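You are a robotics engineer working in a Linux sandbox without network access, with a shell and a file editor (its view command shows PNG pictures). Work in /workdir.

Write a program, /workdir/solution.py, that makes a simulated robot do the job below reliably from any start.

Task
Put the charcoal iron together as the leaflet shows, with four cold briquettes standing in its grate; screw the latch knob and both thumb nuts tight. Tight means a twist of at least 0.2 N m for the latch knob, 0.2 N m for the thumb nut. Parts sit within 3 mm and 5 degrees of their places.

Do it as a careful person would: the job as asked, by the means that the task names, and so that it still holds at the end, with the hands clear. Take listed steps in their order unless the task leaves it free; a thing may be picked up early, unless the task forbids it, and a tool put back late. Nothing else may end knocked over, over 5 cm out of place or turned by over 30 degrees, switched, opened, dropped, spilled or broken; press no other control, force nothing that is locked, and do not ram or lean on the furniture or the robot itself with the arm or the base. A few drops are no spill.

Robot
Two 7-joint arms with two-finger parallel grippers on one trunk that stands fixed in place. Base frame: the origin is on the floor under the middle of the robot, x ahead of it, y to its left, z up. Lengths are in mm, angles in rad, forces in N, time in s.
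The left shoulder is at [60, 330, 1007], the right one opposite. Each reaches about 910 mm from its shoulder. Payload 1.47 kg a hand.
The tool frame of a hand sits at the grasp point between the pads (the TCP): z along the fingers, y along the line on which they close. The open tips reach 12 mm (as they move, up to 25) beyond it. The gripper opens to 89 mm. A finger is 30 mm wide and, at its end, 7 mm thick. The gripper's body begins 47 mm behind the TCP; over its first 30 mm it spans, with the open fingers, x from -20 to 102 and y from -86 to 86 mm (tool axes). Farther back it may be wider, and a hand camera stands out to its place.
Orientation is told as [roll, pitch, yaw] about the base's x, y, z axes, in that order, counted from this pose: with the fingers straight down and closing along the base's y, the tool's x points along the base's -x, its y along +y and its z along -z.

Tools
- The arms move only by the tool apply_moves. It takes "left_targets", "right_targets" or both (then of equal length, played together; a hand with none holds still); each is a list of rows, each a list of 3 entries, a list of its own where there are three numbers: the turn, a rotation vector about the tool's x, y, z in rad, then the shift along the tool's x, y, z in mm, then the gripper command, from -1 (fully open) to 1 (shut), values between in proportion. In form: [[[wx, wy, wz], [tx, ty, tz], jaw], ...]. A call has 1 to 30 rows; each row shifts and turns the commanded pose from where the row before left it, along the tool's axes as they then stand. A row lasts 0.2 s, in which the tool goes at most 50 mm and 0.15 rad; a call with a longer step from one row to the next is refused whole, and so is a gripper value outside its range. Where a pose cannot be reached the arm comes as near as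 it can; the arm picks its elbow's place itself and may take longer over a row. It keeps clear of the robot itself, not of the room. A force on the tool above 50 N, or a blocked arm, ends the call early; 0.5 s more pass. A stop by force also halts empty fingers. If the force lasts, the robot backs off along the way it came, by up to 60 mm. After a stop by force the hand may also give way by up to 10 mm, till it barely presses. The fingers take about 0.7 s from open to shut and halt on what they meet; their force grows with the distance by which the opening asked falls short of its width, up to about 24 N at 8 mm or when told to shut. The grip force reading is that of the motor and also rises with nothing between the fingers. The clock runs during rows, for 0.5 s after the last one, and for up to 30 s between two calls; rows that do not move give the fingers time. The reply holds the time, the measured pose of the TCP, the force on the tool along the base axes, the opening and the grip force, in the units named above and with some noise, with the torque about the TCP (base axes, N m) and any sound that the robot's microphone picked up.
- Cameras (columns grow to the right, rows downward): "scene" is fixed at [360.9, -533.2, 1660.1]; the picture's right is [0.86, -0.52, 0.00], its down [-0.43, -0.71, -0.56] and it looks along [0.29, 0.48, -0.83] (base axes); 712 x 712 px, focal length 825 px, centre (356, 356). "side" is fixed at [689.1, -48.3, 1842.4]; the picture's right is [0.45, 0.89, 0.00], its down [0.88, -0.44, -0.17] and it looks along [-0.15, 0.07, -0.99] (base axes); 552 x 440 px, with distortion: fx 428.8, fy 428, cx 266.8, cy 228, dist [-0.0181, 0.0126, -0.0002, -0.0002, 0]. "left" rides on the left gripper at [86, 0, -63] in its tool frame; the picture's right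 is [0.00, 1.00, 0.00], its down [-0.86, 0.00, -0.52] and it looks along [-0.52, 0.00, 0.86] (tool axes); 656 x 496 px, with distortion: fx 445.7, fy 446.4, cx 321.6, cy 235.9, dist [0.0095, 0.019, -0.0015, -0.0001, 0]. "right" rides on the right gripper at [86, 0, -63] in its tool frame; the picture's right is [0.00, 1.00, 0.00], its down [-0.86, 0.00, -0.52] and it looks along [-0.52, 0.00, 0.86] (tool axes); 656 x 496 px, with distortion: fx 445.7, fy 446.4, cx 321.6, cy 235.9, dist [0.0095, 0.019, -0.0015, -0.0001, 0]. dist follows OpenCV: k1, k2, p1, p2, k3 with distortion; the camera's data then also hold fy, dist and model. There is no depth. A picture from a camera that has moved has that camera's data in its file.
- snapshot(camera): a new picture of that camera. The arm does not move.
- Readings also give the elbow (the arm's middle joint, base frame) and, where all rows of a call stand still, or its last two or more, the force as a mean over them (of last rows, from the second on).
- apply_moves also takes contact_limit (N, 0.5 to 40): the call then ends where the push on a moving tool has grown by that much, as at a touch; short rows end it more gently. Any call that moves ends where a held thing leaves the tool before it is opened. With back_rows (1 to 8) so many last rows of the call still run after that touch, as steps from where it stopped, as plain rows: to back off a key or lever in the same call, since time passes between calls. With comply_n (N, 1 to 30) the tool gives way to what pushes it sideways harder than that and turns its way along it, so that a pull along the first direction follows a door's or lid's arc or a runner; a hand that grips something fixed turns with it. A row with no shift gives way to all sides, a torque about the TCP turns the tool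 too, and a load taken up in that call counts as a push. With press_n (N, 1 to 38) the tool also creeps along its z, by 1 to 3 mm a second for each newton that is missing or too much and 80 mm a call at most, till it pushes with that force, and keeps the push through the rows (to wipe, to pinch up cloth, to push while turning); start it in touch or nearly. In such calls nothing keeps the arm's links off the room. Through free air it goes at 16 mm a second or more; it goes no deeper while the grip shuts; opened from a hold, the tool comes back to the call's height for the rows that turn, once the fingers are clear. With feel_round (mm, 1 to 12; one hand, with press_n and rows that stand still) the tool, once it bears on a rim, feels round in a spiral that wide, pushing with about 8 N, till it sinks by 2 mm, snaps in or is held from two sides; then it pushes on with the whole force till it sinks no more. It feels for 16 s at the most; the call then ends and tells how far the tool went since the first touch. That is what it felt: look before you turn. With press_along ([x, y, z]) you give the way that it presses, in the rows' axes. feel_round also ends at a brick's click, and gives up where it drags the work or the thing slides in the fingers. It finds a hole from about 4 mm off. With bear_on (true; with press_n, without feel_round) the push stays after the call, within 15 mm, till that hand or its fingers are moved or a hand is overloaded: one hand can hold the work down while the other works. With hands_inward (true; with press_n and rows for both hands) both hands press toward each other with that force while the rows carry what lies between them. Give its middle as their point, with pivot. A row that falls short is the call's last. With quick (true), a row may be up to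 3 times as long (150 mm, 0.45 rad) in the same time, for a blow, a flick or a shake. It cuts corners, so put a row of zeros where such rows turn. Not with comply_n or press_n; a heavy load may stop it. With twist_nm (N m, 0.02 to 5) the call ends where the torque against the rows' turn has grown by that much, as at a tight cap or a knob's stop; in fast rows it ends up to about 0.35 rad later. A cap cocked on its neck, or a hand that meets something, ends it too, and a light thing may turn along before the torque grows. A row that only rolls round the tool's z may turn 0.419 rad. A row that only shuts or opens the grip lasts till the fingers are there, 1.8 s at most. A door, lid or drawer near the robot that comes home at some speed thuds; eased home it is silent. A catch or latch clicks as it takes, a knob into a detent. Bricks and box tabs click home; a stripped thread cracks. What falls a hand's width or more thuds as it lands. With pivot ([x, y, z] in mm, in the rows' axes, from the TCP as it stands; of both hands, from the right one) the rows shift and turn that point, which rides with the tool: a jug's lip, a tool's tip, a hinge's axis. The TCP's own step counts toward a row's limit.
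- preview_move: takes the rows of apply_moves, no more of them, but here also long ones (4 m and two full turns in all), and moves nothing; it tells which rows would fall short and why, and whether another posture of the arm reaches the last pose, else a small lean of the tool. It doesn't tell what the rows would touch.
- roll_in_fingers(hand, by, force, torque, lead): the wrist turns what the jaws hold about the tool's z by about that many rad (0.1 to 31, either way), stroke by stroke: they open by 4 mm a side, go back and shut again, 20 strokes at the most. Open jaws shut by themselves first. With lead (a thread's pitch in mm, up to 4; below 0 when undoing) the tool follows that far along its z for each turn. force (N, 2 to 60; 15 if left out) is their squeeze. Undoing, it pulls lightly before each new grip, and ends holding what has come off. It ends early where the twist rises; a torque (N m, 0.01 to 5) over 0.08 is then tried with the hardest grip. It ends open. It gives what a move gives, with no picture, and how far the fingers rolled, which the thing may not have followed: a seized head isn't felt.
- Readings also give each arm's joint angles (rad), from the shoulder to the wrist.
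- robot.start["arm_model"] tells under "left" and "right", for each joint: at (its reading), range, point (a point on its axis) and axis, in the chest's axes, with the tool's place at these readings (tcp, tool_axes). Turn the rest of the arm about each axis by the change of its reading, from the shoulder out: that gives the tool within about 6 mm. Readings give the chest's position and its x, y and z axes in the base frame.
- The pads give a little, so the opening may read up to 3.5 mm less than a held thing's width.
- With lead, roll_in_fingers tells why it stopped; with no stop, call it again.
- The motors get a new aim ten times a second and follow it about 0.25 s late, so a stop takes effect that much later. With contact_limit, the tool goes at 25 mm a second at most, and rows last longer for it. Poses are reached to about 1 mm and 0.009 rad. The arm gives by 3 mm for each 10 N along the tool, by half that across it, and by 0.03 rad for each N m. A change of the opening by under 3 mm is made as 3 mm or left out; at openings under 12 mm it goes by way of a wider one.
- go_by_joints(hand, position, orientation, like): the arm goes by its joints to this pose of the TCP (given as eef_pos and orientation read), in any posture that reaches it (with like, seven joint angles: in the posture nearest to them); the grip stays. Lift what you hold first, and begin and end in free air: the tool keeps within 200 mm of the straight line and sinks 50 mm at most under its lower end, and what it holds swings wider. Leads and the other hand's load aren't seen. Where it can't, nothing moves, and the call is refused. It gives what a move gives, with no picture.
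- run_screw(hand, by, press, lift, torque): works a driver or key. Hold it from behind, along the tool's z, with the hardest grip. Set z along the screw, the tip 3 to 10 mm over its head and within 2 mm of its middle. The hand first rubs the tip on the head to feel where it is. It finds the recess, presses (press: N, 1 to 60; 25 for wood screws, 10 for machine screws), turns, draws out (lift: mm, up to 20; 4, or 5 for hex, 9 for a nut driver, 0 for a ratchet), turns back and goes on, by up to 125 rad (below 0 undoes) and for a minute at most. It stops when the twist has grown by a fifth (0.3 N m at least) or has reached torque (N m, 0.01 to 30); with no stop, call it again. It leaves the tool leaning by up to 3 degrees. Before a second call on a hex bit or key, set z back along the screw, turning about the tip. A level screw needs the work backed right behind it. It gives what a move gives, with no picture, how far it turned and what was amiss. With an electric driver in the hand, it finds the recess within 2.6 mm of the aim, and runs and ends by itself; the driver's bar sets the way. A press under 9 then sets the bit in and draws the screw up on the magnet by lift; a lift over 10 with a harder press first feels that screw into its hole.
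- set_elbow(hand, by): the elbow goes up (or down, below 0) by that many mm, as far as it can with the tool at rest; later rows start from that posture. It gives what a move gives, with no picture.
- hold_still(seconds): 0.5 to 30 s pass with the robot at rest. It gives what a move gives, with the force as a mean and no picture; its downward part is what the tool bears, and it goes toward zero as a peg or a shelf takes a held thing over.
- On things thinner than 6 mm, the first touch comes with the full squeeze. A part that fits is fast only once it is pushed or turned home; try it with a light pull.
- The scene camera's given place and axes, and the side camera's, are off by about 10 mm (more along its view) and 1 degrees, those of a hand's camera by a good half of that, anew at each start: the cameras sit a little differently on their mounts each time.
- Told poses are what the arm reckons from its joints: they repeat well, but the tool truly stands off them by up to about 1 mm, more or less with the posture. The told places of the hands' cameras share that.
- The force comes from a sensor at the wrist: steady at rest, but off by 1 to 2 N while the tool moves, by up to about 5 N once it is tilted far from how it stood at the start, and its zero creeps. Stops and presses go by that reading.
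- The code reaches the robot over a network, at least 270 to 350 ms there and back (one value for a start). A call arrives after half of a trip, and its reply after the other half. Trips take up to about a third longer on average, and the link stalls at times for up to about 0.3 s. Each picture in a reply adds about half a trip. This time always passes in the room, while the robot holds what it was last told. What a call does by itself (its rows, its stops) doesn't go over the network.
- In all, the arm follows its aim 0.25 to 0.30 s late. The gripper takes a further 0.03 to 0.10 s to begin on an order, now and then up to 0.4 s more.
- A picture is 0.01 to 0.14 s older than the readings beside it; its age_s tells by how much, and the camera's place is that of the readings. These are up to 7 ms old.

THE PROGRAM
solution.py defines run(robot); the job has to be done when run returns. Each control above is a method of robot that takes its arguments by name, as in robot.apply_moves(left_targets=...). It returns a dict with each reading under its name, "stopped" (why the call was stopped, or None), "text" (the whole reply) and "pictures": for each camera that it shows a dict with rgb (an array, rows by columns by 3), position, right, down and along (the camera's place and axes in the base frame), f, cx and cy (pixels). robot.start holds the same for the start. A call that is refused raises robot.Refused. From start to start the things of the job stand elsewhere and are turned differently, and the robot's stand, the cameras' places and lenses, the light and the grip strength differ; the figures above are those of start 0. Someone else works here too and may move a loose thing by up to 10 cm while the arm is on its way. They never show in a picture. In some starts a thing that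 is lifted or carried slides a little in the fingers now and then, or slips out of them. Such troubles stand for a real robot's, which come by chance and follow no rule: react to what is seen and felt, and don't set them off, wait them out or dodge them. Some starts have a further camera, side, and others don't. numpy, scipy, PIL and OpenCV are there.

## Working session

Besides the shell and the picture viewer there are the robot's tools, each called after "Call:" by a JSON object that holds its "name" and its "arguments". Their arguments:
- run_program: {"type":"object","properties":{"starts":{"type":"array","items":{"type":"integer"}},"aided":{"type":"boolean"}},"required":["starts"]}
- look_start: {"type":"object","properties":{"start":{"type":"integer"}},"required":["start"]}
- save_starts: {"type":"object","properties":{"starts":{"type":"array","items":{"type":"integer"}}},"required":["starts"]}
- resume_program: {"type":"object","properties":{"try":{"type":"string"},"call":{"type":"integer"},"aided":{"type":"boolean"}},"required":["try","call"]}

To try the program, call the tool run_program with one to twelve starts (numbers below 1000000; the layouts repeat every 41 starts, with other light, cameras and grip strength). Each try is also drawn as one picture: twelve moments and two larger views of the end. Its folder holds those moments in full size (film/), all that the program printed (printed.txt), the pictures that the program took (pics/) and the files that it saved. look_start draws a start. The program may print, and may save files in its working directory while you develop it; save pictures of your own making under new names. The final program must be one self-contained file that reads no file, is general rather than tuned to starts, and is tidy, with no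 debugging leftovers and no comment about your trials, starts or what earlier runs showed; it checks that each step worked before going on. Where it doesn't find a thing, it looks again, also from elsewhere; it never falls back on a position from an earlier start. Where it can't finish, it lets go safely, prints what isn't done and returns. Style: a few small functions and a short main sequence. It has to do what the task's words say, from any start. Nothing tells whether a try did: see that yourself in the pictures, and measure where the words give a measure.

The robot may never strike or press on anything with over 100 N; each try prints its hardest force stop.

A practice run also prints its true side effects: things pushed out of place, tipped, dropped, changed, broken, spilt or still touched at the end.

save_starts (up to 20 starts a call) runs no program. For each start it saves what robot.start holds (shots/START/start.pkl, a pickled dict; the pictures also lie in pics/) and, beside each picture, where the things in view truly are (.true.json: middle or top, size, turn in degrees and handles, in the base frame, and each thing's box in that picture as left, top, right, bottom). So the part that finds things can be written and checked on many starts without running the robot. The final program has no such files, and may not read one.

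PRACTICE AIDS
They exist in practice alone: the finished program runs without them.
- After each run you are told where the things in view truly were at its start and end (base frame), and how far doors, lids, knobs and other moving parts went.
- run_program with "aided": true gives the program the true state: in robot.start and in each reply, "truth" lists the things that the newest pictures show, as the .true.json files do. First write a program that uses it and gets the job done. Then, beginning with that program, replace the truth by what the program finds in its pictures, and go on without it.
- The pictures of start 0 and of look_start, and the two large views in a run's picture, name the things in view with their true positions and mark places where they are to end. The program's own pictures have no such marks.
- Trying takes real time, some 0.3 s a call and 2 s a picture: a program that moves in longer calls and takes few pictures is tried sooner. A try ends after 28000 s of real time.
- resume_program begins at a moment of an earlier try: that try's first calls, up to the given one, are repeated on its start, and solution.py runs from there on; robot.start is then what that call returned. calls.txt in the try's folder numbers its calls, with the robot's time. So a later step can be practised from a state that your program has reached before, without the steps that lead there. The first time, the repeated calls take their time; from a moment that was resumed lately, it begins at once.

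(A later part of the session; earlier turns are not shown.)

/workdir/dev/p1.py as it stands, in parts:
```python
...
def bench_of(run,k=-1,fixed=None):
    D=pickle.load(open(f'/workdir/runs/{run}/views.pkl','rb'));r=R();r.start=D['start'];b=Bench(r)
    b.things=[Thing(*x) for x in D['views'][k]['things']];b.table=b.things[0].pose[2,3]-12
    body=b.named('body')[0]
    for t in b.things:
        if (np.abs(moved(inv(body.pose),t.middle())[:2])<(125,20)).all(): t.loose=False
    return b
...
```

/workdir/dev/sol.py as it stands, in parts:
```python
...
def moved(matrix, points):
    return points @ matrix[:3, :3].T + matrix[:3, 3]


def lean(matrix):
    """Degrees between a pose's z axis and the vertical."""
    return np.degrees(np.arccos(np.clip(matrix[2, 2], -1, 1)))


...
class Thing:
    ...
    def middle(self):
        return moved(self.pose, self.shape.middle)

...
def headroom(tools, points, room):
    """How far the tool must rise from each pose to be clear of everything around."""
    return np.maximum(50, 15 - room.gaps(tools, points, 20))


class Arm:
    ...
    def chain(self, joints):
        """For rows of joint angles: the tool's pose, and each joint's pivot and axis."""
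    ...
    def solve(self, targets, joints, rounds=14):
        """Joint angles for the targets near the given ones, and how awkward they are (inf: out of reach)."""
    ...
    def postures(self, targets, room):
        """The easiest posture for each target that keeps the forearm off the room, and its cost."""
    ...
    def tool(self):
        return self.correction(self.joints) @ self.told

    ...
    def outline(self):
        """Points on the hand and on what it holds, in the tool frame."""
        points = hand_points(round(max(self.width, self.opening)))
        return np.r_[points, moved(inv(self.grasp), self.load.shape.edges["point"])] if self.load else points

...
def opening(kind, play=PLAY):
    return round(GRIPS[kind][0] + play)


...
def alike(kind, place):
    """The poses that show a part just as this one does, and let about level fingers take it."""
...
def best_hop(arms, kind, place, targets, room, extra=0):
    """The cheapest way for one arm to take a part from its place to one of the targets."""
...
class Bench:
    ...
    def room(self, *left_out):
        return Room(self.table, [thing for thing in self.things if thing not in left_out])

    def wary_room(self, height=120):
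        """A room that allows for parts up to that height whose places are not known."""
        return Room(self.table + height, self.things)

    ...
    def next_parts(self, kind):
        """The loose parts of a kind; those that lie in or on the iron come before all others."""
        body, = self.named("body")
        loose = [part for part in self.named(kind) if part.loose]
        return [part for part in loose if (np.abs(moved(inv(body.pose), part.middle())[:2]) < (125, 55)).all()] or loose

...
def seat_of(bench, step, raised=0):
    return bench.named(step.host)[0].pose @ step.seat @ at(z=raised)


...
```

```bash
cd /workdir; cat dev/src/1_*.py dev/src/2_*.py; cat dev/wrap.py dev/p1.py dev/lg
```

```text
"""Assembles the charcoal iron in the order of its leaflet.

Poses are 4 x 4 matrices in the base frame, lengths are in mm. Every part has a model made of
convex solids, which is fitted to the edges in the hand cameras' pictures and also serves to
plan grasps and paths that touch nothing else.
"""
import itertools
from collections import namedtuple
from functools import lru_cache

import cv2
import numpy as np
from numpy.linalg import inv, norm
from scipy.interpolate import CubicSpline
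from scipy.spatial import ConvexHull
from scipy.spatial.transform import Rotation


class Setback(Exception):
    """A step did not work and may be tried again."""


# ---------------------------------------------------------------- geometry

def pose(shift=(0, 0, 0), turn=(0, 0, 0)):
    matrix = np.eye(4)
    matrix[:3, :3] = Rotation.from_rotvec(turn).as_matrix()
    matrix[:3, 3] = shift
    return matrix


def frame(axes, origin):
    return pose(origin, Rotation.from_matrix(np.transpose(axes)).as_rotvec())


def at(x=0.0, y=0.0, z=0.0):
    return pose((x, y, z))


def spun(axis, degrees):
    return pose(turn=np.eye(3)["xyz".index(axis)] * np.radians(degrees))


def vector(matrix):
    """Shift and rotation vector of a pose."""
    return np.r_[matrix[:3, 3], Rotation.from_matrix(matrix[:3, :3]).as_rotvec()]


def moved(matrix, points):
    return points @ matrix[:3, :3].T + matrix[:3, 3]


def lean(matrix):
    """Degrees between a pose's z axis and the vertical."""
    return np.degrees(np.arccos(np.clip(matrix[2, 2], -1, 1)))


def heading(matrix):
    return np.degrees(np.arctan2(matrix[1, 0], matrix[0, 0]))


def ramp(value, low, high):
    return np.clip((value - low) / (high - low), 0, 1)


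def circle(radius, x=0.0, y=0.0, corners=24):
    angle = np.arange(corners) * 2 * np.pi / corners
    return np.c_[x + radius * np.cos(angle), y + radius * np.sin(angle)]


def prism(outline, bottom, top):
    return np.array([(x, y, z) for x, y in outline for z in (bottom, top)])


def box(x0, x1, y0, y1, z0, z1):
    return np.array(list(itertools.product((x0, x1), (y0, y1), (z0, z1))), float)


def lathe(profile, x=0.0):
    return np.array([(*point, z) for radius, z in profile for point in circle(radius, x)])


def rounded(length, width, radius):
    return np.concatenate([circle(radius, a * (length / 2 - radius), b * (width / 2 - radius))
                           for a in (1, -1) for b in (1, -1)])


def boat(stations, half_widths):
    x = np.linspace(stations[0], stations[-1], 20)
    y = CubicSpline(stations, half_widths)(x)
    return np.r_[np.c_[x, y], np.c_[x, -y]]


def skin(corners, spacing):
    """Points about that far apart on the surface of a convex solid."""
    points = []
    for triangle in corners[ConvexHull(corners).simplices]:
        steps = int(2 * np.ptp(triangle, axis=0).max() / spacing) + 1
        a, b = np.tril_indices(steps + 1)
        points.append(np.c_[steps - a, a - b, b] / steps @ triangle)
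    points = np.concatenate(points)
    return np.r_[corners, points[np.unique(np.round(points / spacing), axis=0, return_index=True)[1]]]


BRASS, DARK, BROWN, STEEL, WOOD, PAPER = range(6)
EDGE = np.dtype([("point", float, 3), ("along", float, 3), ("faces", float, (2, 3)),
                 ("length", float), ("colour", int), ("solid", int)])


class Shape:
    """Convex solids as (colour, corners), with round holes as (radius, x, y, z, facing)."""

    def __init__(self, solids, holes=(), spacing=3.0):
        hulls = [ConvexHull(corners) for _, corners in solids]
        planes = [np.unique(hull.equations.round(4), axis=0) for hull in hulls]
        self.planes = np.concatenate(planes)
        self.first = np.cumsum([0] + [len(p) for p in planes[:-1]])
        self.colours = np.array([colour for colour, _ in solids])
        self.solids = [hull.points[hull.vertices] for hull in hulls]
        self.corners = np.concatenate(self.solids)
        self.middle = (self.corners.min(0) + self.corners.max(0)) / 2
        self.radius = norm(self.corners - self.middle, axis=1).max()
        edges = np.array([(*edge, self.colours[k], k) for k, hull in enumerate(hulls)
                          for edge in self._hull_edges(hull, spacing)], EDGE)
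        rims = [((x + radius * c, y + radius * s, z), (-s, c, 0), [(0, 0, facing)] * 2, radius / 2, 0, -1)
                for radius, x, y, z, facing in holes for c, s in circle(1, corners=12)]
        self.edges = np.r_[edges[~self._seams(edges)], np.array(rims, EDGE)]

    @staticmethod
    def _hull_edges(hull, spacing):
        for face, neighbours in enumerate(hull.neighbors):
            for k, other in enumerate(neighbours):
                normals = hull.equations[[face, other], :3]
                if other > face and normals[0] @ normals[1] < 0.99999:
                    a, b = hull.points[np.delete(hull.simplices[face], k)]
                    length = norm(b - a)
                    count = max(1, round(length / spacing))
                    for i in range(count):
                        yield a + (b - a) * (i + 0.5) / count, (b - a) / length, normals, length / count

    def _seams(self, edges):
        """Which edges only mark where one solid runs on into another."""
        across = edges["faces"][:, 0] - edges["faces"][:, 1]
        across *= 0.3 / norm(across, axis=1, keepdims=True)
        inside = edges["point"] - 0.05 * edges["faces"].sum(1)
        foreign = np.arange(len(self.first)) != edges["solid"][:, None]
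        return (((self.gaps(inside + across) < 0) | (self.gaps(inside - across) < 0)) & foreign).any(1)

    def gaps(self, points):
        """How far each point lies outside each solid, below 0 when inside."""
        return np.maximum.reduceat(points @ self.planes[:, :3].T + self.planes[:, 3], self.first, 1)

    def entries(self, eye, points, swell=-0.03):
        """Where the ray from the eye (0) to each point (1) enters each solid; inf for a miss."""
        near = self.planes[:, :3] @ eye + self.planes[:, 3] - swell
        far = points @ self.planes[:, :3].T + self.planes[:, 3] - swell
        crossing = near / (near - far + 1e-12)
        enter = np.maximum.reduceat(np.where(far < near, crossing, 0), self.first, 1)
        leave = np.minimum.reduceat(np.where(far < near, 9, crossing), self.first, 1)
        return np.where(enter < leave, enter, np.inf)

    def seen_from(self, eye):
        """The edges that show from a point, and which of them are outlines."""
        edges = self.edges
        front = np.einsum("nij,nj->ni", edges["faces"], eye - edges["point"]) > 0
        sharp = (edges["faces"][:, 0] * edges["faces"][:, 1]).sum(1) < 0.75
        outline = front[:, 0] != front[:, 1]
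        shown = outline | (front[:, 0] & (sharp | (edges["solid"] < 0)))
        shown[shown] = self.entries(eye, edges["point"][shown]).min(1) > 0.997
        return edges[shown], outline[shown]

# ---------------------------------------------------------------- the parts and the hand

CAMERA = pose((86.7, -0.7, -62.8), np.radians((-24.42, -24.42, 87.53)))
TABLE, BOARD_THICKNESS = 740.0, 12.0
RIM, LID_THICKNESS = 70.0, 3.0
NOSE_STUD, REAR_PIN, LID_STUDS, STUD_TOP = 89.0, -119.9, (-95.5, 34.5), 98.0
RINGS = (-74.2, -38.2, 33.8, 69.8)


def stud(x, radius, bottom, top):
    return lathe([(radius, bottom), (radius, top - 1), (radius - 1, top)], x)


def board_shape():
    pegs = [lathe([(4, 0), (4, 12)]) + (x, -118, 0) for x in (-125, -65)]
    rails = [box(x - 5, x + 5, 22, 68, 0, 9) for x in (242, 338)]
    return Shape([(WOOD, box(-430, 430, -160, 160, -BOARD_THICKNESS, 0))] + [(BROWN, rest) for rest in pegs + rails], spacing=8)


def body_shape():
    stations = (-126.6, -50, 0, 50, 90, 123.7)
    widths = np.array((58.8, 62.8, 58.5, 44.1, 24.3, 1.9))
    width = CubicSpline(stations, widths)

    def wall(profile, side):
        return np.array([(x, side * (width(x) - inset), z) for x, z in profile for inset in (0, 5.55)])

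    def block(*ends):
        return np.array([(x, side * width(x), z) for x in ends for side in (1, -1) for z in (8, RIM)])

    teeth = -99.5 + 16 * np.arange(11)
    profiles = [[(x - 8, 8), (x + 8, 8), (x - 8, 61), (x + 8, 61), (x - 2.25, RIM), (x + 2.25, RIM)] for x in teeth]
    profiles += [[(-114.1, 8), (-114.1, RIM), (-107.5, 8), (-107.5, 61)],
                 [(68.5, 8), (68.5, 61), (74.25, RIM), (90, RIM), (90, 8)], [(90, 8), (90, RIM), (106.5, 8), (106.5, RIM)]]
    brass = [prism(boat((-127.7, *stations[1:-1], 124.5), widths + 1), 0, 10), block(-126.6, -114.1),
             block(106.5, 123.7), stud(NOSE_STUD, 4, 8, 85), stud(REAR_PIN, 3, RIM, 80)]
    return Shape([(BRASS, solid) for solid in brass + [wall(p, side) for p in profiles for side in (1, -1)]])


def lid_shape():
    plate = prism(boat((-127.1, -50, 0, 50, 90, 127.6), (60.4, 64, 59.8, 45.9, 26.5, 1.4)), 0, LID_THICKNESS)
    bead = prism(boat((-124.2, -50, 0, 50, 90, 121.4), (56.4, 60, 55.8, 41.9, 22.5, 0.3)), LID_THICKNESS, 3.3)
    solids = [(BRASS, plate), (BRASS, bead), (BRASS, lathe([(12, 3), (12, 16)], np.mean(LID_STUDS)))]
    for x in LID_STUDS:
        solids += [(BRASS, lathe([(8, 3), (8, 16)], x)), (STEEL, stud(x, 4, 16, STUD_TOP))]
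    return Shape(solids, [(4.6, NOSE_STUD, 0, 3.4, 1), (3.8, REAR_PIN, 0, 3.4, 1)])


def grate_shape():
    plate = prism(boat((-93.4, -30, 20, 60, 93.5), (53.3, 55.6, 51.2, 40, 24.5)), 3, 8)
    solids = [plate, box(-13.7, 9.3, -5.7, 5.7, 8, 45.3)] + [lathe([(17, 8), (17, 13)], x) for x in RINGS]
    vents = [(4.9, -80.2 + 19 * k, side * (36 if k < 7 else 31), 8, 1) for k in range(8) for side in (1, -1)]
    return Shape([(DARK, solid) for solid in solids], vents + [(15.6, x, 0, 13, 1) for x in RINGS])


def bar_shape(colour, length, width, corner, height):
    return Shape([(colour, prism(rounded(length, width, corner), 0, height))],
                 [(4.55, x, 0, z, facing) for x in (-65, 65) for z, facing in ((0, -1), (height, 1))])


def turned_shape(sections, bore, *ends):
    return Shape([(colour, lathe(profile)) for colour, profile in sections],
                 [(bore, 0, 0, z, 1 if z else -1) for z in ends], spacing=2.5)


SHAPES = {
    "board": board_shape(),
    "leaflet": Shape([(PAPER, moved(at(z=9.5) @ spun("x", -31), box(-210, 210, 0, 1, 0, 297)))], spacing=8),
    "body": body_shape(),
    "lid": lid_shape(),
    "grate": grate_shape(),
    "shield": bar_shape(STEEL, 160, 50, 18, 3),
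    "handle": bar_shape(BROWN, 164, 28, 12, 22),
    "briquette": turned_shape([(DARK, [(12.6, 0), (13.6, 0.9), (14, 2), (14, 38), (13.6, 39.1), (12.6, 40)])], 3.5, 0, 40),
    "knob": turned_shape([(BRASS, [(8.6, 0), (8.6, 11.7), (4.7, 18)]),
                          (BROWN, [(4.7, 18), (13.8, 21), (13.8, 33), (4.7, 37)])], 4.2, 0),
    "pillar": turned_shape([(BRASS, [(9.9, 0), (9.9, 4.7), (7.8, 7.5)]), (BRASS, [(7.8, 37.5), (9.9, 40.3), (9.9, 45)]),
                            (BRASS, [(7.8, 7.5), (9.3, 15), (10, 22.5), (9.3, 30), (7.8, 37.5)])], 4.1, 0, 45),
    "nut": turned_shape([(BRASS, [(7, 0), (7, 4.5)]), (BRASS, [(13.5, 4.5), (13.5, 14)])], 3.8, 0, 14),
}


def tip(width):
    """How far the finger tips reach beyond the TCP."""
    return np.sqrt(55 ** 2 - (width / 2 - 8.5) ** 2) - 29.7


def finger_solids(width):
    out, back = 55 - 0.15 * width, -63 - 0.16 * width
    linkage = [(x, y, z) for x in (-12, 12) for y, z in ((3, -37), (18, -37), (out, back), (out, -85), (0, -85))]
    solids = [box(-15.5, 15.5, 0, 7.5, -40, 0), box(-8, 8, 0, 14, -45, -12), np.array(linkage)]
    return [(solid + (0, width / 2, tip(width))) * (1, side, 1) for solid in solids for side in (1, -1)]


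@lru_cache(None)
def fingers(width):
    return Shape([(DARK, solid) for solid in finger_solids(width)], spacing=50)


@lru_cache(None)
def hand_points(width):
    """Points all over the hand, its camera and the wrist, in the tool frame."""
    palm = np.r_[box(-24, 24, -50, 50, -50, -45), box(-37, 37, -50, 50, -150, -145)]
    camera = np.r_[moved(CAMERA, box(-13, 13, -9, 17, -30, -4)), box(30, 40, -10, 10, -128, -116)]
    solids = finger_solids(width) + [camera, box(-59, -30, -25, 25, -118, -81), palm, lathe([(42, -270), (42, -150)])]
    spacings = [3.5] * 4 + [6] * 4 + [8, 20]
    return np.concatenate([skin(*pair) for pair in zip(solids, spacings)]).astype(np.float32)


class Thing:
    """A part, or another thing on the table, and where it is taken to be."""

    def __init__(self, kind, place):
        self.kind, self.shape, self.pose = kind, SHAPES[kind], place
        self.loose = kind not in ("board", "leaflet", "body")
        self._drawn = None, None

    def middle(self):
        return moved(self.pose, self.shape.middle)

    def tops(self):
        """The cells of a room that the thing covers, and its height in each."""
        if self._drawn[0] is not self.pose:
            cells = Room.cells(moved(self.pose, self.shape.corners))
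            window = tuple(slice(axis.min(), axis.max() + 2) for axis in cells)
            x, y = np.mgrid[window]
            ground = moved(inv(self.pose), np.c_[x.ravel(), y.ravel(), 0 * x.ravel()] + Room.CORNER)
            eye = moved(inv(self.pose), self.middle() * (1, 1, 0) + (0, 0, 1e6))
            depths = [self.shape.entries(eye, part, 0).min(1) for part in np.array_split(ground, 20)]
            self._drawn = self.pose, (window, 1e6 * (1 - np.concatenate(depths).reshape(x.shape)))
        return self._drawn[1]


class Room:
    """How high the table and the things on it stand, millimetre by millimetre."""
    CORNER, SIZE = np.array([0, -900, 0]), (1300, 1800)

    def __init__(self, table, things):
        self.table = table
        self.heights = {0: np.full(self.SIZE, table, np.float32)}
        for thing in things:
            window, tops = thing.tops()
            self.heights[0][window] = np.maximum(self.heights[0][window], tops[:self.SIZE[0] - window[0].start])

    @classmethod
    def cells(cls, points):
        return tuple(np.clip((points[..., k] - (cls.CORNER[k] - 0.5)).astype(np.int32), 0, cls.SIZE[k] - 2) for k in (0, 1))

    def height(self, points, margin=0):
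        """The greatest height within a margin of each point."""
        if margin not in self.heights:
            disc = cv2.getStructuringElement(cv2.MORPH_ELLIPSE, (5, 5))
            self.heights[margin] = cv2.dilate(self.heights[0], disc, iterations=margin // 2)
        return self.heights[margin][self.cells(points)]

    def gaps(self, poses, points, margin):
        """For each pose, how far its points could sink before one comes within the margin of something."""
        gaps = []
        for some in np.array_split(np.asarray(poses, np.float32).reshape(-1, 4, 4), np.size(poses) // 3200 + 1):
            placed = points.astype(np.float32) @ some[:, :3, :3].transpose(0, 2, 1) + some[:, None, :3, 3]
            gaps.append((placed[..., 2] - self.height(placed, margin)).min(1))
        return np.concatenate(gaps)


"dev wrapper: logs calls, compares with the truth, saves states and views"
import sys,pickle,time,os,traceback,json
import numpy as np,cv2
sys.path.insert(0,'/workdir/dev')
import sol
from sol import *
KIND={'fire grate':'grate','charcoal briquette':'briquette','iron lid':'lid','heat shield':'shield','handle pillar':'pillar','wooden handle':'handle','latch knob':'knob','thumb nut':'nut','charcoal iron':'body','iron parts board':'board','iron leaflet':'leaflet'}
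np.set_printoptions(precision=1,suppress=True,linewidth=200)
class G: told=set();n=0;t=0;truth=[];bench=None;views=[];depth=0;last=None;pic=0
def log(*a):
    print(f'[{G.n} {G.t:.0f}s]'+' '*G.depth,*a,file=G.f,flush=True)
class Proxy:
    def __init__(s,r): s.r=r;s.start=r.start;s.Refused=r.Refused
    def __getattr__(s,name):
        def call(**k):
            try: r=getattr(s.r,name)(**k)
            except s.r.Refused as e:
                G.n+=1;log('. REFUSED',name,str(e)[:150]);raise
            G.n+=1;G.t=r.get('time',G.t)
            if name=='snapshot':
                tr=r.get('truth') or [];G.truth=tr if isinstance(tr,list) else tr['things'];G.last=r['pictures'][k['camera']];G.pic+=1
            else:
                G.reply=r
                h=k.get('hand') or ('left' if 'left_targets' in k else 'right' if 'right_targets' in k else None)
                if h:
                    o={a:b for a,b in k.items() if a not in('left_targets','right_targets','hand','position','orientation','like','press_along')}
                    known=set(r)|{'time'};extra=[l for l in r['text'].split('\n') if l.split(':')[0].strip() not in known and l.strip()]
                    log('.',name[:5],h[0],len(k.get(h+'_targets',[])),o or '','p',np.array(r[h+'_eef_pos']),'w',r[h+'_width'],'F',np.array(r[h+'_ft_force']),'Tz',r[h+'_torque'][2],'G',r[h+'_gripper_force'],'STOP '+r['stopped'] if r['stopped'] else '',{a:r[a] for a in r if 'sound' in a or 'heard' in a} or '',' | '.join(extra)[:260])
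            return r
        return call
def err(t):
    c=[x for x in G.truth if KIND.get(x['name'])==t.kind]
    if not c: return 'n/a'
    m=t.middle();o=min(c,key=lambda x:norm(x['centre']-m))
    return f"est{m} lean{lean(t.pose):.1f} err{m-o['centre']} tilt{o['tilt']}"+(f" dyaw{(heading(t.pose)-o['yaw']+90)%180-90:.1f}" if t.kind not in ROUND_PARTS else '')
def wrap(owner,name,after=None,before=None):
    f=getattr(owner,name)
    def g(*a,**k):
        log('>',name,before(*a) if before else '');G.depth+=1
        try: r=f(*a,**k)
        except Setback as e:
            G.depth-=1;log('! SETBACK',name,e);raise
        G.depth-=1
        if after: log('<',name,after(r,*a))
        return r
    setattr(owner,name,g)
def state(b):
    return dict(n=G.n,things=[(t.kind,t.pose,t.loose) for t in b.things],table=b.table,active=b.arms.index(b.active),reply={k:v for k,v in G.reply.items() if k not in('pictures','truth')},
      arms=[dict(calibration=a.calibration.copy(),cast=a.cast,aim=a.aim,opening=a.opening) for a in b.arms],start=G.start)
def main(robot,resume=None,until=None):
    G.f=open('log.txt','w');p=Proxy(robot);t0=time.time()
    snap=Arm.snap
    def snap2(a):
        v=snap(a);b=G.bench;pic={k:x for k,x in G.last.items() if k!='rgb'}
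        G.views.append(dict(n=G.n,name=a.name,pic=pic,joints=a.joints,width=a.width,cal=a.calibration.copy(),cast=a.cast,truth=G.truth,things=[(t.kind,t.pose) for t in b.things],load=a.load and (a.load.kind,a.grasp)))
        log('. snap',a.name,len(G.views)-1)
        for t in G.truth:
            k=KIND.get(t['name'])
            if k in PARTS and b.named(k) and k not in b.missing() and not (a.load and a.load.kind==k):
                d=min(norm(x.middle()-t['centre']) for x in b.named(k))
                if d>9 and (k,str(t['centre'])) not in G.told: G.told.add((k,str(t['centre'])));log('? ELSEWHERE',k,t['centre'],t['tilt'],t['yaw'],f'{d:.0f}')
        return v
    Arm.snap=snap2
    fin=Arm.finish
    def fin2(a,reply,aim):
        a.read(reply);m=vector(inv(aim)@a.told)*(1,1,1,60,60,60)
        print(G.n,a.name,int(bool(reply['stopped'])),a.load.kind if a.load else '-',*m.round(2),*a.force,file=G.m,flush=True)
        return fin(a,reply,aim)
    Arm.finish=fin2;G.m=open('miss.txt','w')
    init=Bench.__init__
    def init2(b,r): init(b,r);G.bench=b
    Bench.__init__=init2
    refit=Bench.refit
    def refit2(b,t,*a,**k):
        place,q=refit(b,t,*a,**k);log('= refit',t.kind,f'q{q:.2f}','moved',moved(place,t.shape.middle)-t.middle(),err(Thing(t.kind,place)));return place,q
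    Bench.refit=refit2
    cand=sol.candidates
    def cand2(kind,*a):
        r=cand(kind,*a);log('= candidates',kind,[(round(float(q),2),str(moved(x,SHAPES[kind].middle)),round(lean(x))) for q,x in r]);return r
    sol.candidates=cand2
    wrap(sol,'pick',before=lambda b,t,h:f"{t.kind} {h.arm.name} cost{h.cost:.1f} at{t.middle()} lean{lean(t.pose):.0f} grasp{h.grasp[:3,3]} tilt{np.degrees(np.arcsin(h.grasp[2,0])):.0f}")
    g0={}
    def bl(a,*r): g0[0]=a.grasp;return ''
    wrap(sol,'check_load',before=bl,after=lambda r,a,*x:f"slid{vector(inv(g0[0])@a.grasp)*[1,1,1,57,57,57]} q{support(a.load.shape,a.load.pose,r,[]):.2f} "+err(a.load))
    wrap(sol,'lower',after=lambda r,a,t,e,*x:f"{r} off{(a.tool()@inv(a.grasp)-t)[:3,3]}")
    wrap(sol,'greatest_twist',after=lambda r,*a:r);wrap(sol,'tighten',before=lambda a,t,h,k:h,after=lambda r,*a:r)
    wrap(sol,'sits',after=lambda r,*a:r)
    for n in('unload','release','set_down','insert','screw','recover','carry','clear_hands'): wrap(sol,n)
    for n in('search','survey','tour','check_iron','review'): wrap(Bench,n)
    co=sol.carry_out
    def co2(b,step):
        k=[i for i,s in enumerate(ALL) if s is step][0]
        pickle.dump(state(b),open(f'state{k}.pkl','wb'));log(f'==== STEP {k} {step.kind} real {time.time()-t0:.0f}')
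        return co(b,step)
    sol.carry_out=co2;ALL=list(STEPS)
    try:
        if resume:
            s=pickle.load(open(resume,'rb'));G.start=s['start'];p.start={**s['start'],**s['reply']};G.n=s['n'];G.reply=s['reply'];k=int(resume.split('state')[1][:-4])
            def survey(b):
                b.things=[Thing(x,y) for x,y,_ in s['things']];b.table=s['table'];b.active=b.arms[s['active']]
                for t,x in zip(b.things,s['things']): t.loose=x[2]
                for a,x in zip(b.arms,s['arms']): a.__dict__.update(x)
            Bench.survey=survey;sol.STEPS=ALL[k:until]
        else: G.start={k:v for k,v in robot.start.items() if k not in('pictures','truth')};sol.STEPS=ALL[:until]
        sol.run(p)
    except Exception: log(traceback.format_exc());print(traceback.format_exc()[-700:])
    finally:
        pickle.dump(dict(start=G.start,views=G.views),open('views.pkl','wb'));print(f'calls {G.n} robot {G.t:.0f}s real {time.time()-t0:.0f}s')
"offline: bench from a run's last view"
import sys,time
from data import *
def bench_of(run,k=-1,fixed=None):
    D=pickle.load(open(f'/workdir/runs/{run}/views.pkl','rb'));r=R();r.start=D['start'];b=Bench(r)
    b.things=[Thing(*x) for x in D['views'][k]['things']];b.table=b.things[0].pose[2,3]-12
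    body=b.named('body')[0]
    for t in b.things:
        if (np.abs(moved(inv(body.pose),t.middle())[:2])<(125,20)).all(): t.loose=False
    return b
def picture(b,centre,name,mm=140,pts=None):
    h=b.room().heights[0];x,y=Room.cells(np.array([*centre[:2],0.]));w=h[x-mm:x+mm,y-mm:y+mm]
    im=cv2.applyColorMap(np.clip((w-738)*3,0,255).astype(np.uint8),cv2.COLORMAP_TURBO)[::-1,::-1]
    return cv2.resize(im,None,fx=2,fy=2,interpolation=cv2.INTER_NEAREST)
def why(b,part,seats):
    room=b.room(part);kind=part.kind;src=alike(kind,part.pose)
    for yaw,tilt in directions(kind):
        g,hold=family(kind,yaw,tilt)
        if not len(g): print(tilt,'no family');continue
        tools=src[:,None]@g;out=[]
        for m in (2,0): out.append(room.gaps(tools,swept(kind),m).max())
        t=options(b.arms,kind,src,g,room).min();s=options(b.arms,kind,seats,g,room).min()
        print(f'{tilt:5d} n{len(g)} gap2 {out[0]:.1f} gap0 {out[1]:.1f} take {t:.1f} give {s:.1f}')
if __name__=='__main__':
    ims=[]
    for run,kind,step in(('026_start11','knob',6),('026_start4','nut',12)):
        b=bench_of(run);part=b.next_parts(kind)[0];print(run,part.middle(),lean(part.pose),part.pose[:3,2])
        why(b,part,alike(kind,seat_of(b,STEPS[step],7)));ims.append(picture(b,part.middle(),run))
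        print(free_spots(b.named('board')[0].pose,part.shape.radius,b.room(part))[:4])
    cv2.imwrite('/workdir/view/p1.png',np.hstack(ims))
#!/bin/bash
# lg RUN from to : log lines by call number
awk -v a=$2 -v b=$3 '{n=substr($1,2)+0; if (n>=a && n<=b) print}' /workdir/runs/$1/log.txt | grep -v -e 'go_by' -e '\. snap' | sed -E "s/stopped in (row [0-9]+) \([a-z]+ hand\): /\1 /; s/ by as much as was asked.*//; s/\{'contact_limit': ([0-9.]+)\}/cl\1/; s/ +/ /g; s/\. apply/./" | cut -c1-${4:-200}
```

```bash
cd /workdir; grep -n -e 'SETBACK' -e '> pick' -e '==== STEP 1[23]' runs/027_start11/log.txt | tail -32 | cut -c1-220; cat dev/src/3_*.py
```

```text
416:[348 660s] ! SETBACK pick the fingers met something above the knob
496:[441 802s] > pick knob right cost24.8 at[415.5   3.1 765.5] lean90 grasp[-17.6   0.   43.4] tilt-30
612:[536 1059s] > pick shield right cost1.5 at[ 554.8 -340.1  762.9] lean0 grasp[-0.   0.  17.3] tilt-0
656:[568 1123s] > pick pillar left cost1.0 at[ 334.4 -292.1  762.3] lean0 grasp[-0.   0.  42.3] tilt-0
701:[601 1185s] > pick pillar left cost1.0 at[418.5 -44.  774.3] lean0 grasp[-0.   0.  42.3] tilt-0
742:[630 1240s] > pick handle right cost0.0 at[ 644.9 -310.1  763.1] lean0 grasp[-0.  0. 29.] tilt-0
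783:[659 1291s] > pick nut right cost1.1 at[653.1 -53.  758.8] lean0 grasp[-0.   0.  29.6] tilt-0
914:[768 1582s] ==== STEP 12 nut real 2684
915:[768 1582s] > pick nut left cost5.1 at[ 342.3 -151.9  753.3] lean62 grasp[-7.   0.  29.6] tilt-0
918:[770 1588s] ! SETBACK pick the left arm cannot reach its aim
929:[779 1603s] > pick nut left cost5.1 at[ 342.3 -151.9  753.3] lean62 grasp[-7.   0.  29.6] tilt-0
931:[780 1607s] ! SETBACK pick the left arm cannot reach its aim
942:[789 1620s] > pick nut left cost5.1 at[ 342.3 -151.9  753.3] lean62 grasp[-7.   0.  29.6] tilt-0
944:[790 1623s] ! SETBACK pick the left arm cannot reach its aim
1016:[881 1757s] > pick nut left cost5.1 at[ 342.3 -151.9  753.3] lean62 grasp[-7.   0.  29.6] tilt-0
1019:[883 1763s] ! SETBACK pick the left arm cannot reach its aim
1030:[892 1778s] > pick nut left cost5.1 at[ 342.3 -151.9  753.3] lean62 grasp[-7.   0.  29.6] tilt-0
1032:[893 1781s] ! SETBACK pick the left arm cannot reach its aim
1043:[902 1794s] > pick nut left cost5.1 at[ 342.3 -151.9  753.3] lean62 grasp[-7.   0.  29.6] tilt-0
1045:[903 1798s] ! SETBACK pick the left arm cannot reach its aim
1056:[912 1811s] > pick nut left cost5.1 at[ 342.3 -151.9  753.3] lean62 grasp[-7.   0.  29.6] tilt-0
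1058:[913 1814s] ! SETBACK pick the left arm cannot reach its aim
1131:[1005 1954s] > pick nut left cost5.1 at[ 342.3 -151.9  753.3] lean62 grasp[-7.   0.  29.6] tilt-0
1134:[1007 1959s] ! SETBACK pick the left arm cannot reach its aim
1145:[1016 1974s] > pick nut left cost5.1 at[ 342.3 -151.9  753.3] lean62 grasp[-7.   0.  29.6] tilt-0
1147:[1017 1977s] ! SETBACK pick the left arm cannot reach its aim
1158:[1026 1990s] > pick nut left cost5.1 at[ 342.3 -151.9  753.3] lean62 grasp[-7.   0.  29.6] tilt-0
1160:[1027 1993s] ! SETBACK pick the left arm cannot reach its aim
1171:[1036 2006s] > pick nut left cost5.1 at[ 342.3 -151.9  753.3] lean62 grasp[-7.   0.  29.6] tilt-0
1173:[1037 2009s] ! SETBACK pick the left arm cannot reach its aim
1248:[1131 2151s] > pick nut left cost5.1 at[ 342.3 -151.9  753.3] lean62 grasp[-7.   0.  29.6] tilt-0
1251:[1133 2157s] ! SETBACK pick the left arm cannot reach its aim

# ---------------------------------------------------------------- fitting models to pictures

WOOD_HUE = 0.19, 0.31
VIEW_SPREAD = np.array([0.1, 0.1, 0.1, 4e-4, 4e-4, 4e-4])
SIZE_SPREAD = 0.012
UNIT = 4096


def colour_maps(rgb, cast):
    """Contrast channels and each pixel's likeness to each material, in parts of UNIT; and the cast left on the wood."""
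    smooth = cv2.GaussianBlur(rgb.astype(np.float32), (0, 0), 0.9)
    red, green, blue = np.log(smooth + 14).transpose(2, 0, 1)
    redness, yellowness = red - green - cast[0], green - blue - cast[1]
    dimness = np.percentile(green, 80) - green
    glare = ramp(smooth[..., 1], 232, 246) * ramp(redness, 0.06, 0.03)
    brass = np.maximum(ramp(yellowness - 0.9 * redness, 0.25, 0.4), 0.8 * glare)
    dark = ramp(dimness, 0.55, 0.9) * ramp(yellowness, 0.36, 0.22)
    brown = ramp(redness - 0.55 * yellowness, 0.06, 0.13) * ramp(redness, 0.13, 0.2)
    steel = ramp(yellowness, 0.14, 0.07) * ramp(redness, -0.08, -0.04) * (1 - dark)
    wood = ramp(yellowness, 0.17, 0.24) * (1 - brass) * (1 - brown) * (1 - dark)
    paper = ramp(dimness, 0.3, 0.1) * ramp(yellowness, 0.25, 0.18)
    contrast = np.dstack([(smooth.mean(2) / 255) ** 0.7, 1.5 * redness, 0.7 * yellowness])
    cast = [np.median(np.r_[hue[wood > 0.5] - usual, 0]) for hue, usual in zip((redness, yellowness), WOOD_HUE)]
    return (UNIT * contrast).astype(np.int16), (UNIT * np.stack([brass, dark, brown, steel, wood, paper])).astype(np.int16), cast


def sample(image, pixels):
    pixels = np.ascontiguousarray(pixels, np.float32)
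    return cv2.remap(image, pixels, None, cv2.INTER_LINEAR, borderMode=cv2.BORDER_REPLICATE) / np.float32(UNIT)


class View:
    """One picture of a hand camera."""

    def __init__(self, arm, picture):
        self.arm, self.joints, self.width = arm, arm.joints, arm.width
        self.focal = np.array([picture["f"], picture.get("fy", picture["f"])])
        self.centre = np.array([picture["cx"], picture["cy"]])
        lens = np.c_[np.r_[np.diag(self.focal), [[0, 0]]], [*self.centre, 1]]
        rgb = cv2.undistort(picture["rgb"], lens, np.array(picture.get("dist", np.zeros(5)), float))
        self.size = np.array(rgb.shape[1::-1])
        arm.cast = arm.cast or colour_maps(rgb, (0, 0))[2]
        self.contrast, self.materials, _ = colour_maps(rgb, arm.cast)
        self.told = frame([picture["right"], picture["down"], picture["along"]], picture["position"])
        self.update()

    def update(self):
        """Works the arm's present calibration into the poses of tool and camera."""
        self.tool = self.arm.correction(self.joints) @ self.told @ inv(CAMERA)
        self.pose = self.tool @ self.arm.camera()
        self.fingers = fingers(round(self.width)), self.tool

    def project(self, local):
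        return local[..., :2] / np.maximum(local[..., 2:], 1) * self.focal + self.centre

    def shows(self, points, screens):
        """Which points lie in the picture, clear of the fingers and of (shape, pose) screens."""
        local = moved(inv(self.pose), points)
        pixels = self.project(local)
        shown = (local[:, 2] > 45) & (pixels > 9).all(1) & (pixels < self.size - 9).all(1)
        eye = self.pose[:3, 3]
        depths = norm(points - eye, axis=1)
        rays = (points - eye) / depths[:, None]
        for shape, place in (self.fingers, *screens):
            toward = moved(place, shape.middle) - eye
            close = shown & ((rays @ toward) ** 2 > toward @ toward - (shape.radius + 2) ** 2)
            if close.any():
                back = inv(place)
                entries = shape.entries(moved(back, eye), moved(back, points[close]), 0.7).min(1)
                shown[close] = (1 - entries) * depths[close] < 2.5
        return shown

    def uncovered(self, screens):
        """The pixels that show neither the fingers nor one of the screens."""
        mask = np.pad(np.full(self.size[::-1] - 20, UNIT, np.int16), 10)
        for shape, place in (self.fingers, *screens):
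            for solid in shape.solids:
                points = moved(inv(self.pose) @ place, solid)
                if points[:, 2].max() > 45:
                    pixels = np.clip(self.project(points), -9000, 9000).astype(np.int32)
                    cv2.fillConvexPoly(mask, cv2.convexHull(pixels), 0)
        return cv2.erode(mask, np.ones((5, 5)))

    def contours(self, shape, place, screens):
        """Visible edges, their points as the camera has them, outward normals and lengths in pixels."""
        local = inv(self.pose) @ place
        edges, outline = shape.seen_from(inv(local)[:3, 3])
        shown = self.shows(moved(place, edges["point"]), screens)
        edges, outline = edges[shown], outline[shown]
        points = moved(local, edges["point"])
        pixels = self.project(points)
        along = self.project(points + 0.1 * edges["along"] @ local[:3, :3].T) - pixels
        outward = self.project(points + 0.1 * edges["faces"].sum(1) @ local[:3, :3].T) - pixels
        scale = norm(along, axis=1) + 1e-9
        normals = np.c_[-along[:, 1], along[:, 0]] / scale[:, None]
        normals *= np.where((normals * outward).sum(1) < 0, -1, 1)[:, None]
        return np.where(outline, edges["colour"], -1), points, normals, 10 * scale * edges["length"]

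    def responses(self, colours, pixels, normals, blur):
        """For each edge at each of its pixels: the contrast across it, and how well the colours suit."""
        pixels, normals = pixels.astype(np.float32), normals[:, None].astype(np.float32)
        strength = norm(sample(self.contrast, pixels + blur * normals) - sample(self.contrast, pixels - blur * normals), axis=2)
        fitting = np.full_like(strength, 0.55)
        for colour in set(colours) - {-1}:
            inside, outside = (sample(self.materials[colour], (pixels + step * normals)[colours == colour]) for step in (-3, 3))
            fitting[colours == colour] = (0.3 + 0.7 * inside) * (1 - 0.6 * outside)
        return strength, fitting

    def match(self, shape, place, screens, reach):
        """For each visible edge: its point, normal, offset to the edge found, weight and length."""
        colours, points, normals, lengths = self.contours(shape, place, screens)
        if not len(points):
            return points, normals, lengths, lengths, lengths
        lines = self.project(points)[:, None] + normals[:, None] * np.arange(-reach - 1, reach + 2)[:, None]
        strength, fitting = self.responses(colours, lines, normals, 1)
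        before, here, after = strength[:, :-2], strength[:, 1:-1], strength[:, 2:]
        steps = np.arange(-reach, reach + 1)
        merit = (here >= np.maximum(before, after)) * here / (here + 0.08) * fitting[:, 1:-1]
        best = np.arange(len(points)), (merit * np.exp(-0.5 * (steps / reach) ** 2)).argmax(1)
        bend = np.minimum(before[best] + after[best] - 2 * here[best], -1e-6)
        offsets = steps[best[1]] + np.clip(0.5 * (before[best] - after[best]) / bend, -0.5, 0.5)
        weights = ramp(here[best], 0.015, 0.06) * (merit[best] > 0) * ramp(fitting[:, 1:-1][best], 0, 0.6)
        return points, normals, offsets, weights, np.minimum(lengths, 12)

    def equations(self, shape, place, screens, reach, size_spread=0.0):
        """Normal equations of the edge offsets for a small move of the shape in the camera's frame.

        A shape whose size is in doubt may seem nearer or further than it is.
        """
        points, normals, offsets, weights, lengths = self.match(shape, place, screens, reach)
        outward = (normals * (self.project(points) - self.centre)).sum(1)
        slope = np.c_[normals * self.focal, -outward] / points[:, 2:]
        rows = np.c_[slope, np.cross(points, slope)]
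        weights = weights * lengths / 25 / (1 + (offsets / (0.3 * reach)) ** 2) * min(1, 4 / reach)
        matrix = rows.T @ (rows * weights[:, None])
        nearer = size_spread * np.r_[moved(inv(self.pose) @ place, shape.middle), 0, 0, 0]
        trust = inv(np.eye(6) + matrix @ (np.diag(VIEW_SPREAD ** 2) + np.outer(nearer, nearer)))
        return trust @ matrix, trust @ rows.T @ (weights * offsets)


def adjoint(matrix):
    """Carries a small move, as shift and turn, out of a pose's own frame."""
    turn = matrix[:3, :3]
    return np.block([[turn, np.cross(matrix[:3, 3], turn.T).T], [np.zeros((3, 3)), turn]])


def spreads(across, up, tilt, turn):
    """Standard deviations of a pose, from millimetres and degrees."""
    return np.r_[across, across, up, np.radians([tilt, tilt, turn])]


def fit(shape, place, views, screens, reaches, spread, axes=np.eye(4)):
    """The pose near a given one that suits the views best; the spread is told along the axes."""
    centre = at(*moved(place, shape.middle)) @ pose(turn=vector(axes)[3:])
    start = inv(centre) @ place
    change = np.zeros(6)
    for reach in reaches:
        matrix, side = np.diag(spread ** -2.0), -change / spread ** 2
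        for view in views:
            lever = adjoint(inv(view.pose) @ centre @ at(*change[:3]))
            rows, offsets = view.equations(shape, place, screens, reach, SIZE_SPREAD)
            matrix, side = matrix + lever.T @ rows @ lever, side + lever.T @ offsets
        step = np.linalg.solve(matrix, side)
        change = np.r_[change[:3] + step[:3], vector(pose(turn=step[3:]) @ pose(turn=change[3:]))[3:]]
        place = centre @ pose(change[:3], change[3:]) @ start
    return place


def support(shape, place, views, screens):
    """The share of the shape's visible edges that the views bear out."""
    found, expected = 0, 40
    for view in views:
        _, _, offsets, weights, lengths = view.match(shape, place, screens, 3)
        found += (weights * np.exp(-0.5 * (offsets / 1.1) ** 2)) @ lengths
        expected += lengths.sum()
    return found / expected


def screens_for(things, *left_out):
    return [(thing.shape, thing.pose) for thing in things if thing not in left_out]


def calibrate(arms, things, views, reaches):
    """Fits the cameras' mounts, the joints' offsets and the poses of the things all together."""
    spread = np.r_[np.tile(np.r_[[5] * 3, [0.01] * 3, [0.004] * 6], len(arms)), np.tile(spreads(30, 30, 3, 10), len(things))]
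    for reach in reaches:
        matrix, side = np.diag(spread ** -2.0), np.zeros(len(spread))
        side[:12 * len(arms)] = -np.concatenate([arm.calibration for arm in arms]) / spread[:12 * len(arms)] ** 2
        for view, (k, thing) in itertools.product(views, enumerate(things)):
            rows, offsets = view.equations(thing.shape, thing.pose, screens_for(things, thing), reach)
            _, pivots, axes = (array[0] for array in view.arm.chain(view.joints))
            twists = np.c_[np.cross(pivots, axes), axes][:6].T
            lever = np.c_[-np.eye(6), -adjoint(inv(view.pose)) @ twists, adjoint(inv(view.pose) @ thing.pose)]
            used = np.r_[12 * arms.index(view.arm) + np.arange(12), 12 * len(arms) + 6 * k + np.arange(6)]
            matrix[np.ix_(used, used)] += lever.T @ rows @ lever
            side[used] += lever.T @ offsets
        steps = np.linalg.solve(matrix, side)
        for arm, step in zip(arms, steps[:12 * len(arms)].reshape(-1, 12)):
            arm.calibration += step
        for thing, step in zip(things, steps[12 * len(arms):].reshape(-1, 6)):
            thing.pose = thing.pose @ pose(step[:3], step[3:])
        for view in views:
            view.update()
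```

```bash
cd /workdir/dev; cat > p2.py <<'E'
from p1 import *
b=bench_of('027_start11');step=STEPS[12]
part=b.next_parts('nut')[0];print(part.middle(),lean(part.pose))
seats=alike('nut',seat_of(b,step,7));room=b.room(part)
h=best_hop(b.arms,'nut',part.pose,seats,room);print(h.cost,h.arm.name)
arm=h.arm;tool=h.source@h.grasp
wr=b.wary_room(moved(part.pose,part.shape.corners)[:,2].max()-b.table)
arm.width=arm.opening=opening('nut')
for r,n in((room,'plain'),(b.room(),'all'),(wr,'wary')):
    hh=headroom(tool,arm.outline(),r)[0];j,c=arm.postures((at(z=hh)@tool)[None],r);print(n,hh,j,c)
    j,c=arm.postures(tool[None],r);print('  low',j,c, arm.solve((at(z=hh)@tool)[None],j))
    p=arm.chain(j)[1][0,4];print(p,[norm(p-x) for x,_ in arm.barred])
E
python3 p2.py; cd ..; dev/lg 027_start11 300 350 180 | tail -50
```

```text
[ 342.35 -151.94  753.3 ] 61.82043880786152
5.0738048145395105 left
plain 50.0 [[ 1.38  0.51  0.01  2.07 -1.46  1.06 -2.93]] [inf]
  low [[ 1.9   0.73 -0.58  2.04 -1.24  0.74  2.53]] [2.24] (array([[ 1.95,  0.61, -0.64,  2.08, -1.21,  0.78,  2.42]]), array([1.93]))
[ 138.68 -103.06  941.29] [np.float64(249.2254262658305), np.float64(479.54178655376813)]
all 50.0 [[ 1.38  0.51  0.01  2.07 -1.46  1.06 -2.93]] [inf]
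  low [[ 1.9   0.73 -0.58  2.04 -1.24  0.74  2.53]] [2.24] (array([[ 1.95,  0.61, -0.64,  2.08, -1.21,  0.78,  2.42]]), array([1.93]))
[ 138.68 -103.06  941.29] [np.float64(249.2254262658305), np.float64(479.54178655376813)]
wary 50.0 [[ 1.38  0.51  0.01  2.07 -1.46  1.06 -2.93]] [inf]
  low [[ 1.9   0.73 -0.58  2.04 -1.24  0.74  2.53]] [2.24] (array([[ 1.95,  0.61, -0.64,  2.08, -1.21,  0.78,  2.42]]), array([1.93]))
[ 138.68 -103.06  941.29] [np.float64(249.2254262658305), np.float64(479.54178655376813)]
[301 544s] = refit lid q0.58 moved [-0.1 -0.3 -0.3] est[514.7 -49.9 870.6] lean0.3 err[-0.3 -0.9 -0.4] tilt0 dyaw0.3
[301 544s] < sits True
[301 544s] ==== STEP 6 knob real 760
[301 544s] > pick knob right cost17.9 at[411.9 1.9 765.6] lean90 grasp[-17.6 0. 43.4] tilt-30
[302 560s] . r 2 p [ 488.5 -33. 1069.6] w 34.8 F [-0.3 0.6 -0.5] Tz 0.01 G 0.1 
[308 571s] = refit knob q0.62 moved [ 3.4 1.1 -0. ] est[415.4 3. 765.6] lean90.0 err[-0.6 -0. -0.4] tilt90
[308 571s] ! SETBACK pick the knob has moved
[308 571s] > recover 
[309 574s] . r 5 p [404.5 26.2 911.1] w 34.8 F [-3. -0.6 1.9] Tz 0.38 G 0.0 
[309 574s] > check_iron 
[310 575s] . r 2 p [404.6 26.2 911.2] w 88.8 F [-2.9 -0.6 2. ] Tz 0.38 G 0.0 
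[319 589s] = refit lid q0.59 moved [0.1 0.3 0.2] est[514.6 -49.8 871.2] lean0.1 err[-0.4 -0.8 0.2] tilt0 dyaw0.2
[319 589s] > pick knob right cost24.7 at[415.4 3. 765.6] lean90 grasp[-17.6 0. 43.4] tilt-30
[320 599s] . r 2 p [528.9 -16.6 997. ] w 34.8 F [-0.4 0.3 -0.6] Tz -0.02 G 0.2 
[326 609s] = refit knob q0.65 moved [ 0.2 0. -0. ] est[415.6 3. 765.5] lean90.0 err[-0.4 0. -0.5] tilt90
[327 611s] . r 1 p [405.7 25.4 854. ] w 34.8 F [-3.1 -0.6 2. ] Tz 0.4 G 0.0 
[328 615s] . r 15 cl6 p [405.7 25.7 784.9] w 34.8 F [-3.3 -0.8 2.4] Tz 0.43 G 0.0 STOP row 15 the force on the tool changed
[328 615s] ! SETBACK pick the fingers met something above the knob
[328 615s] > recover 
[329 617s] . r 7 p [405.6 25.8 866. ] w 34.8 F [-3.1 -0.8 2.4] Tz 0.42 G 0.0 
[329 617s] > check_iron 
[330 619s] . r 2 p [405.4 25.9 865.7] w 88.8 F [-3. -0.7 2.3] Tz 0.39 G 0.2 
[339 633s] = refit lid q0.57 moved [0.3 0.3 0.4] est[514.7 -49.8 871.4] lean0.1 err[-0.3 -0.8 0.4] tilt0 dyaw0.2
[339 633s] > pick knob right cost24.8 at[415.6 3. 765.5] lean90 grasp[-17.6 0. 43.4] tilt-30
[340 643s] . r 2 p [535.1 -21.5 997.2] w 35.2 F [-0.5 0. 0. ] Tz -0.01 G 0.0 
[346 654s] = refit knob q0.67 moved [-0.1 0.1 -0. ] est[415.5 3.1 765.5] lean90.0 err[-0.5 0.1 -0.5] tilt90
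[347 656s] . r 1 p [405.9 25.9 855.9] w 35.2 F [-3. -0.6 2.4] Tz 0.38 G 0.0 
[348 660s] . r 15 cl6 p [405.4 25.3 784.7] w 35.2 F [-3.3 -1.4 2.9] Tz 0.4 G 0.3 STOP row 15 the force on the tool changed
[348 660s] ! SETBACK pick the fingers met something above the knob
[348 660s] > recover 
[349 662s] . r 7 p [405.5 25.9 866.2] w 35.2 F [-3.1 -0.7 2.3] Tz 0.39 G 0.0 
[349 662s] > check_iron 
[350 664s] . r 2 p [405.6 26. 865.9] w 88.8 F [-3. -0.8 2.3] Tz 0.39 G 0.2 
```

```bash
cd /workdir; grep -n -e 'SETBACK' -e '> pick shield' runs/027_start10/log.txt | cut -c1-170 | head -30
```

```text
451:[372 775s] > pick shield right cost1.5 at[ 554.5 -239.6  762.6] lean0 grasp[-0.   0.  17.3] tilt-0
469:[386 801s]  ! SETBACK carry the shield slipped out
470:[386 801s] ! SETBACK insert the shield slipped out
495:[408 836s] > pick shield left cost5.0 at[663.2 -32.9 754.2] lean0 grasp[-0.   0.  23.6] tilt-0
505:[417 856s] ! SETBACK pick the shield is not rightly between the fingers
519:[429 875s] > pick shield left cost5.2 at[663.5 -33.5 754.2] lean0 grasp[ 0.  -0.  23.6] tilt-0
528:[437 890s] ! SETBACK pick the shield is not rightly between the fingers
608:[528 1031s] > pick shield left cost4.9 at[661.2 -32.3 754.1] lean0 grasp[-0.   0.  23.6] tilt-0
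618:[537 1054s] ! SETBACK pick the shield is not rightly between the fingers
632:[549 1076s] > pick shield left cost4.5 at[656.3 -29.6 754.1] lean0 grasp[-0.   0.  23.6] tilt-0
641:[557 1092s] ! SETBACK pick the shield is not rightly between the fingers
656:[569 1112s] > pick shield left cost4.4 at[653.6 -28.5 754. ] lean0 grasp[-0.   0.  23.6] tilt-0
674:[587 1140s] ! SETBACK pick the shield is not where it was
683:[594 1152s] > pick shield left cost7.1 at[664.7 -36.  753.8] lean0 grasp[ 0.  -0.  23.6] tilt-0
692:[602 1167s] ! SETBACK pick the shield is not rightly between the fingers
770:[693 1308s] > pick shield left cost7.4 at[665.  -36.7 753.8] lean0 grasp[-0.   0.  23.6] tilt-0
780:[702 1326s] ! SETBACK pick the shield is not rightly between the fingers
795:[714 1345s] > pick shield right cost7.8 at[667.5 -38.4 753.7] lean0 grasp[-0.   0.  23.6] tilt-0
816:[735 1382s] ! SETBACK pick the shield is not where it was
826:[743 1395s] > pick shield right cost17.9 at[679.9 -46.2 751.7] lean10 grasp[-5.7  0.  22.8] tilt15
```

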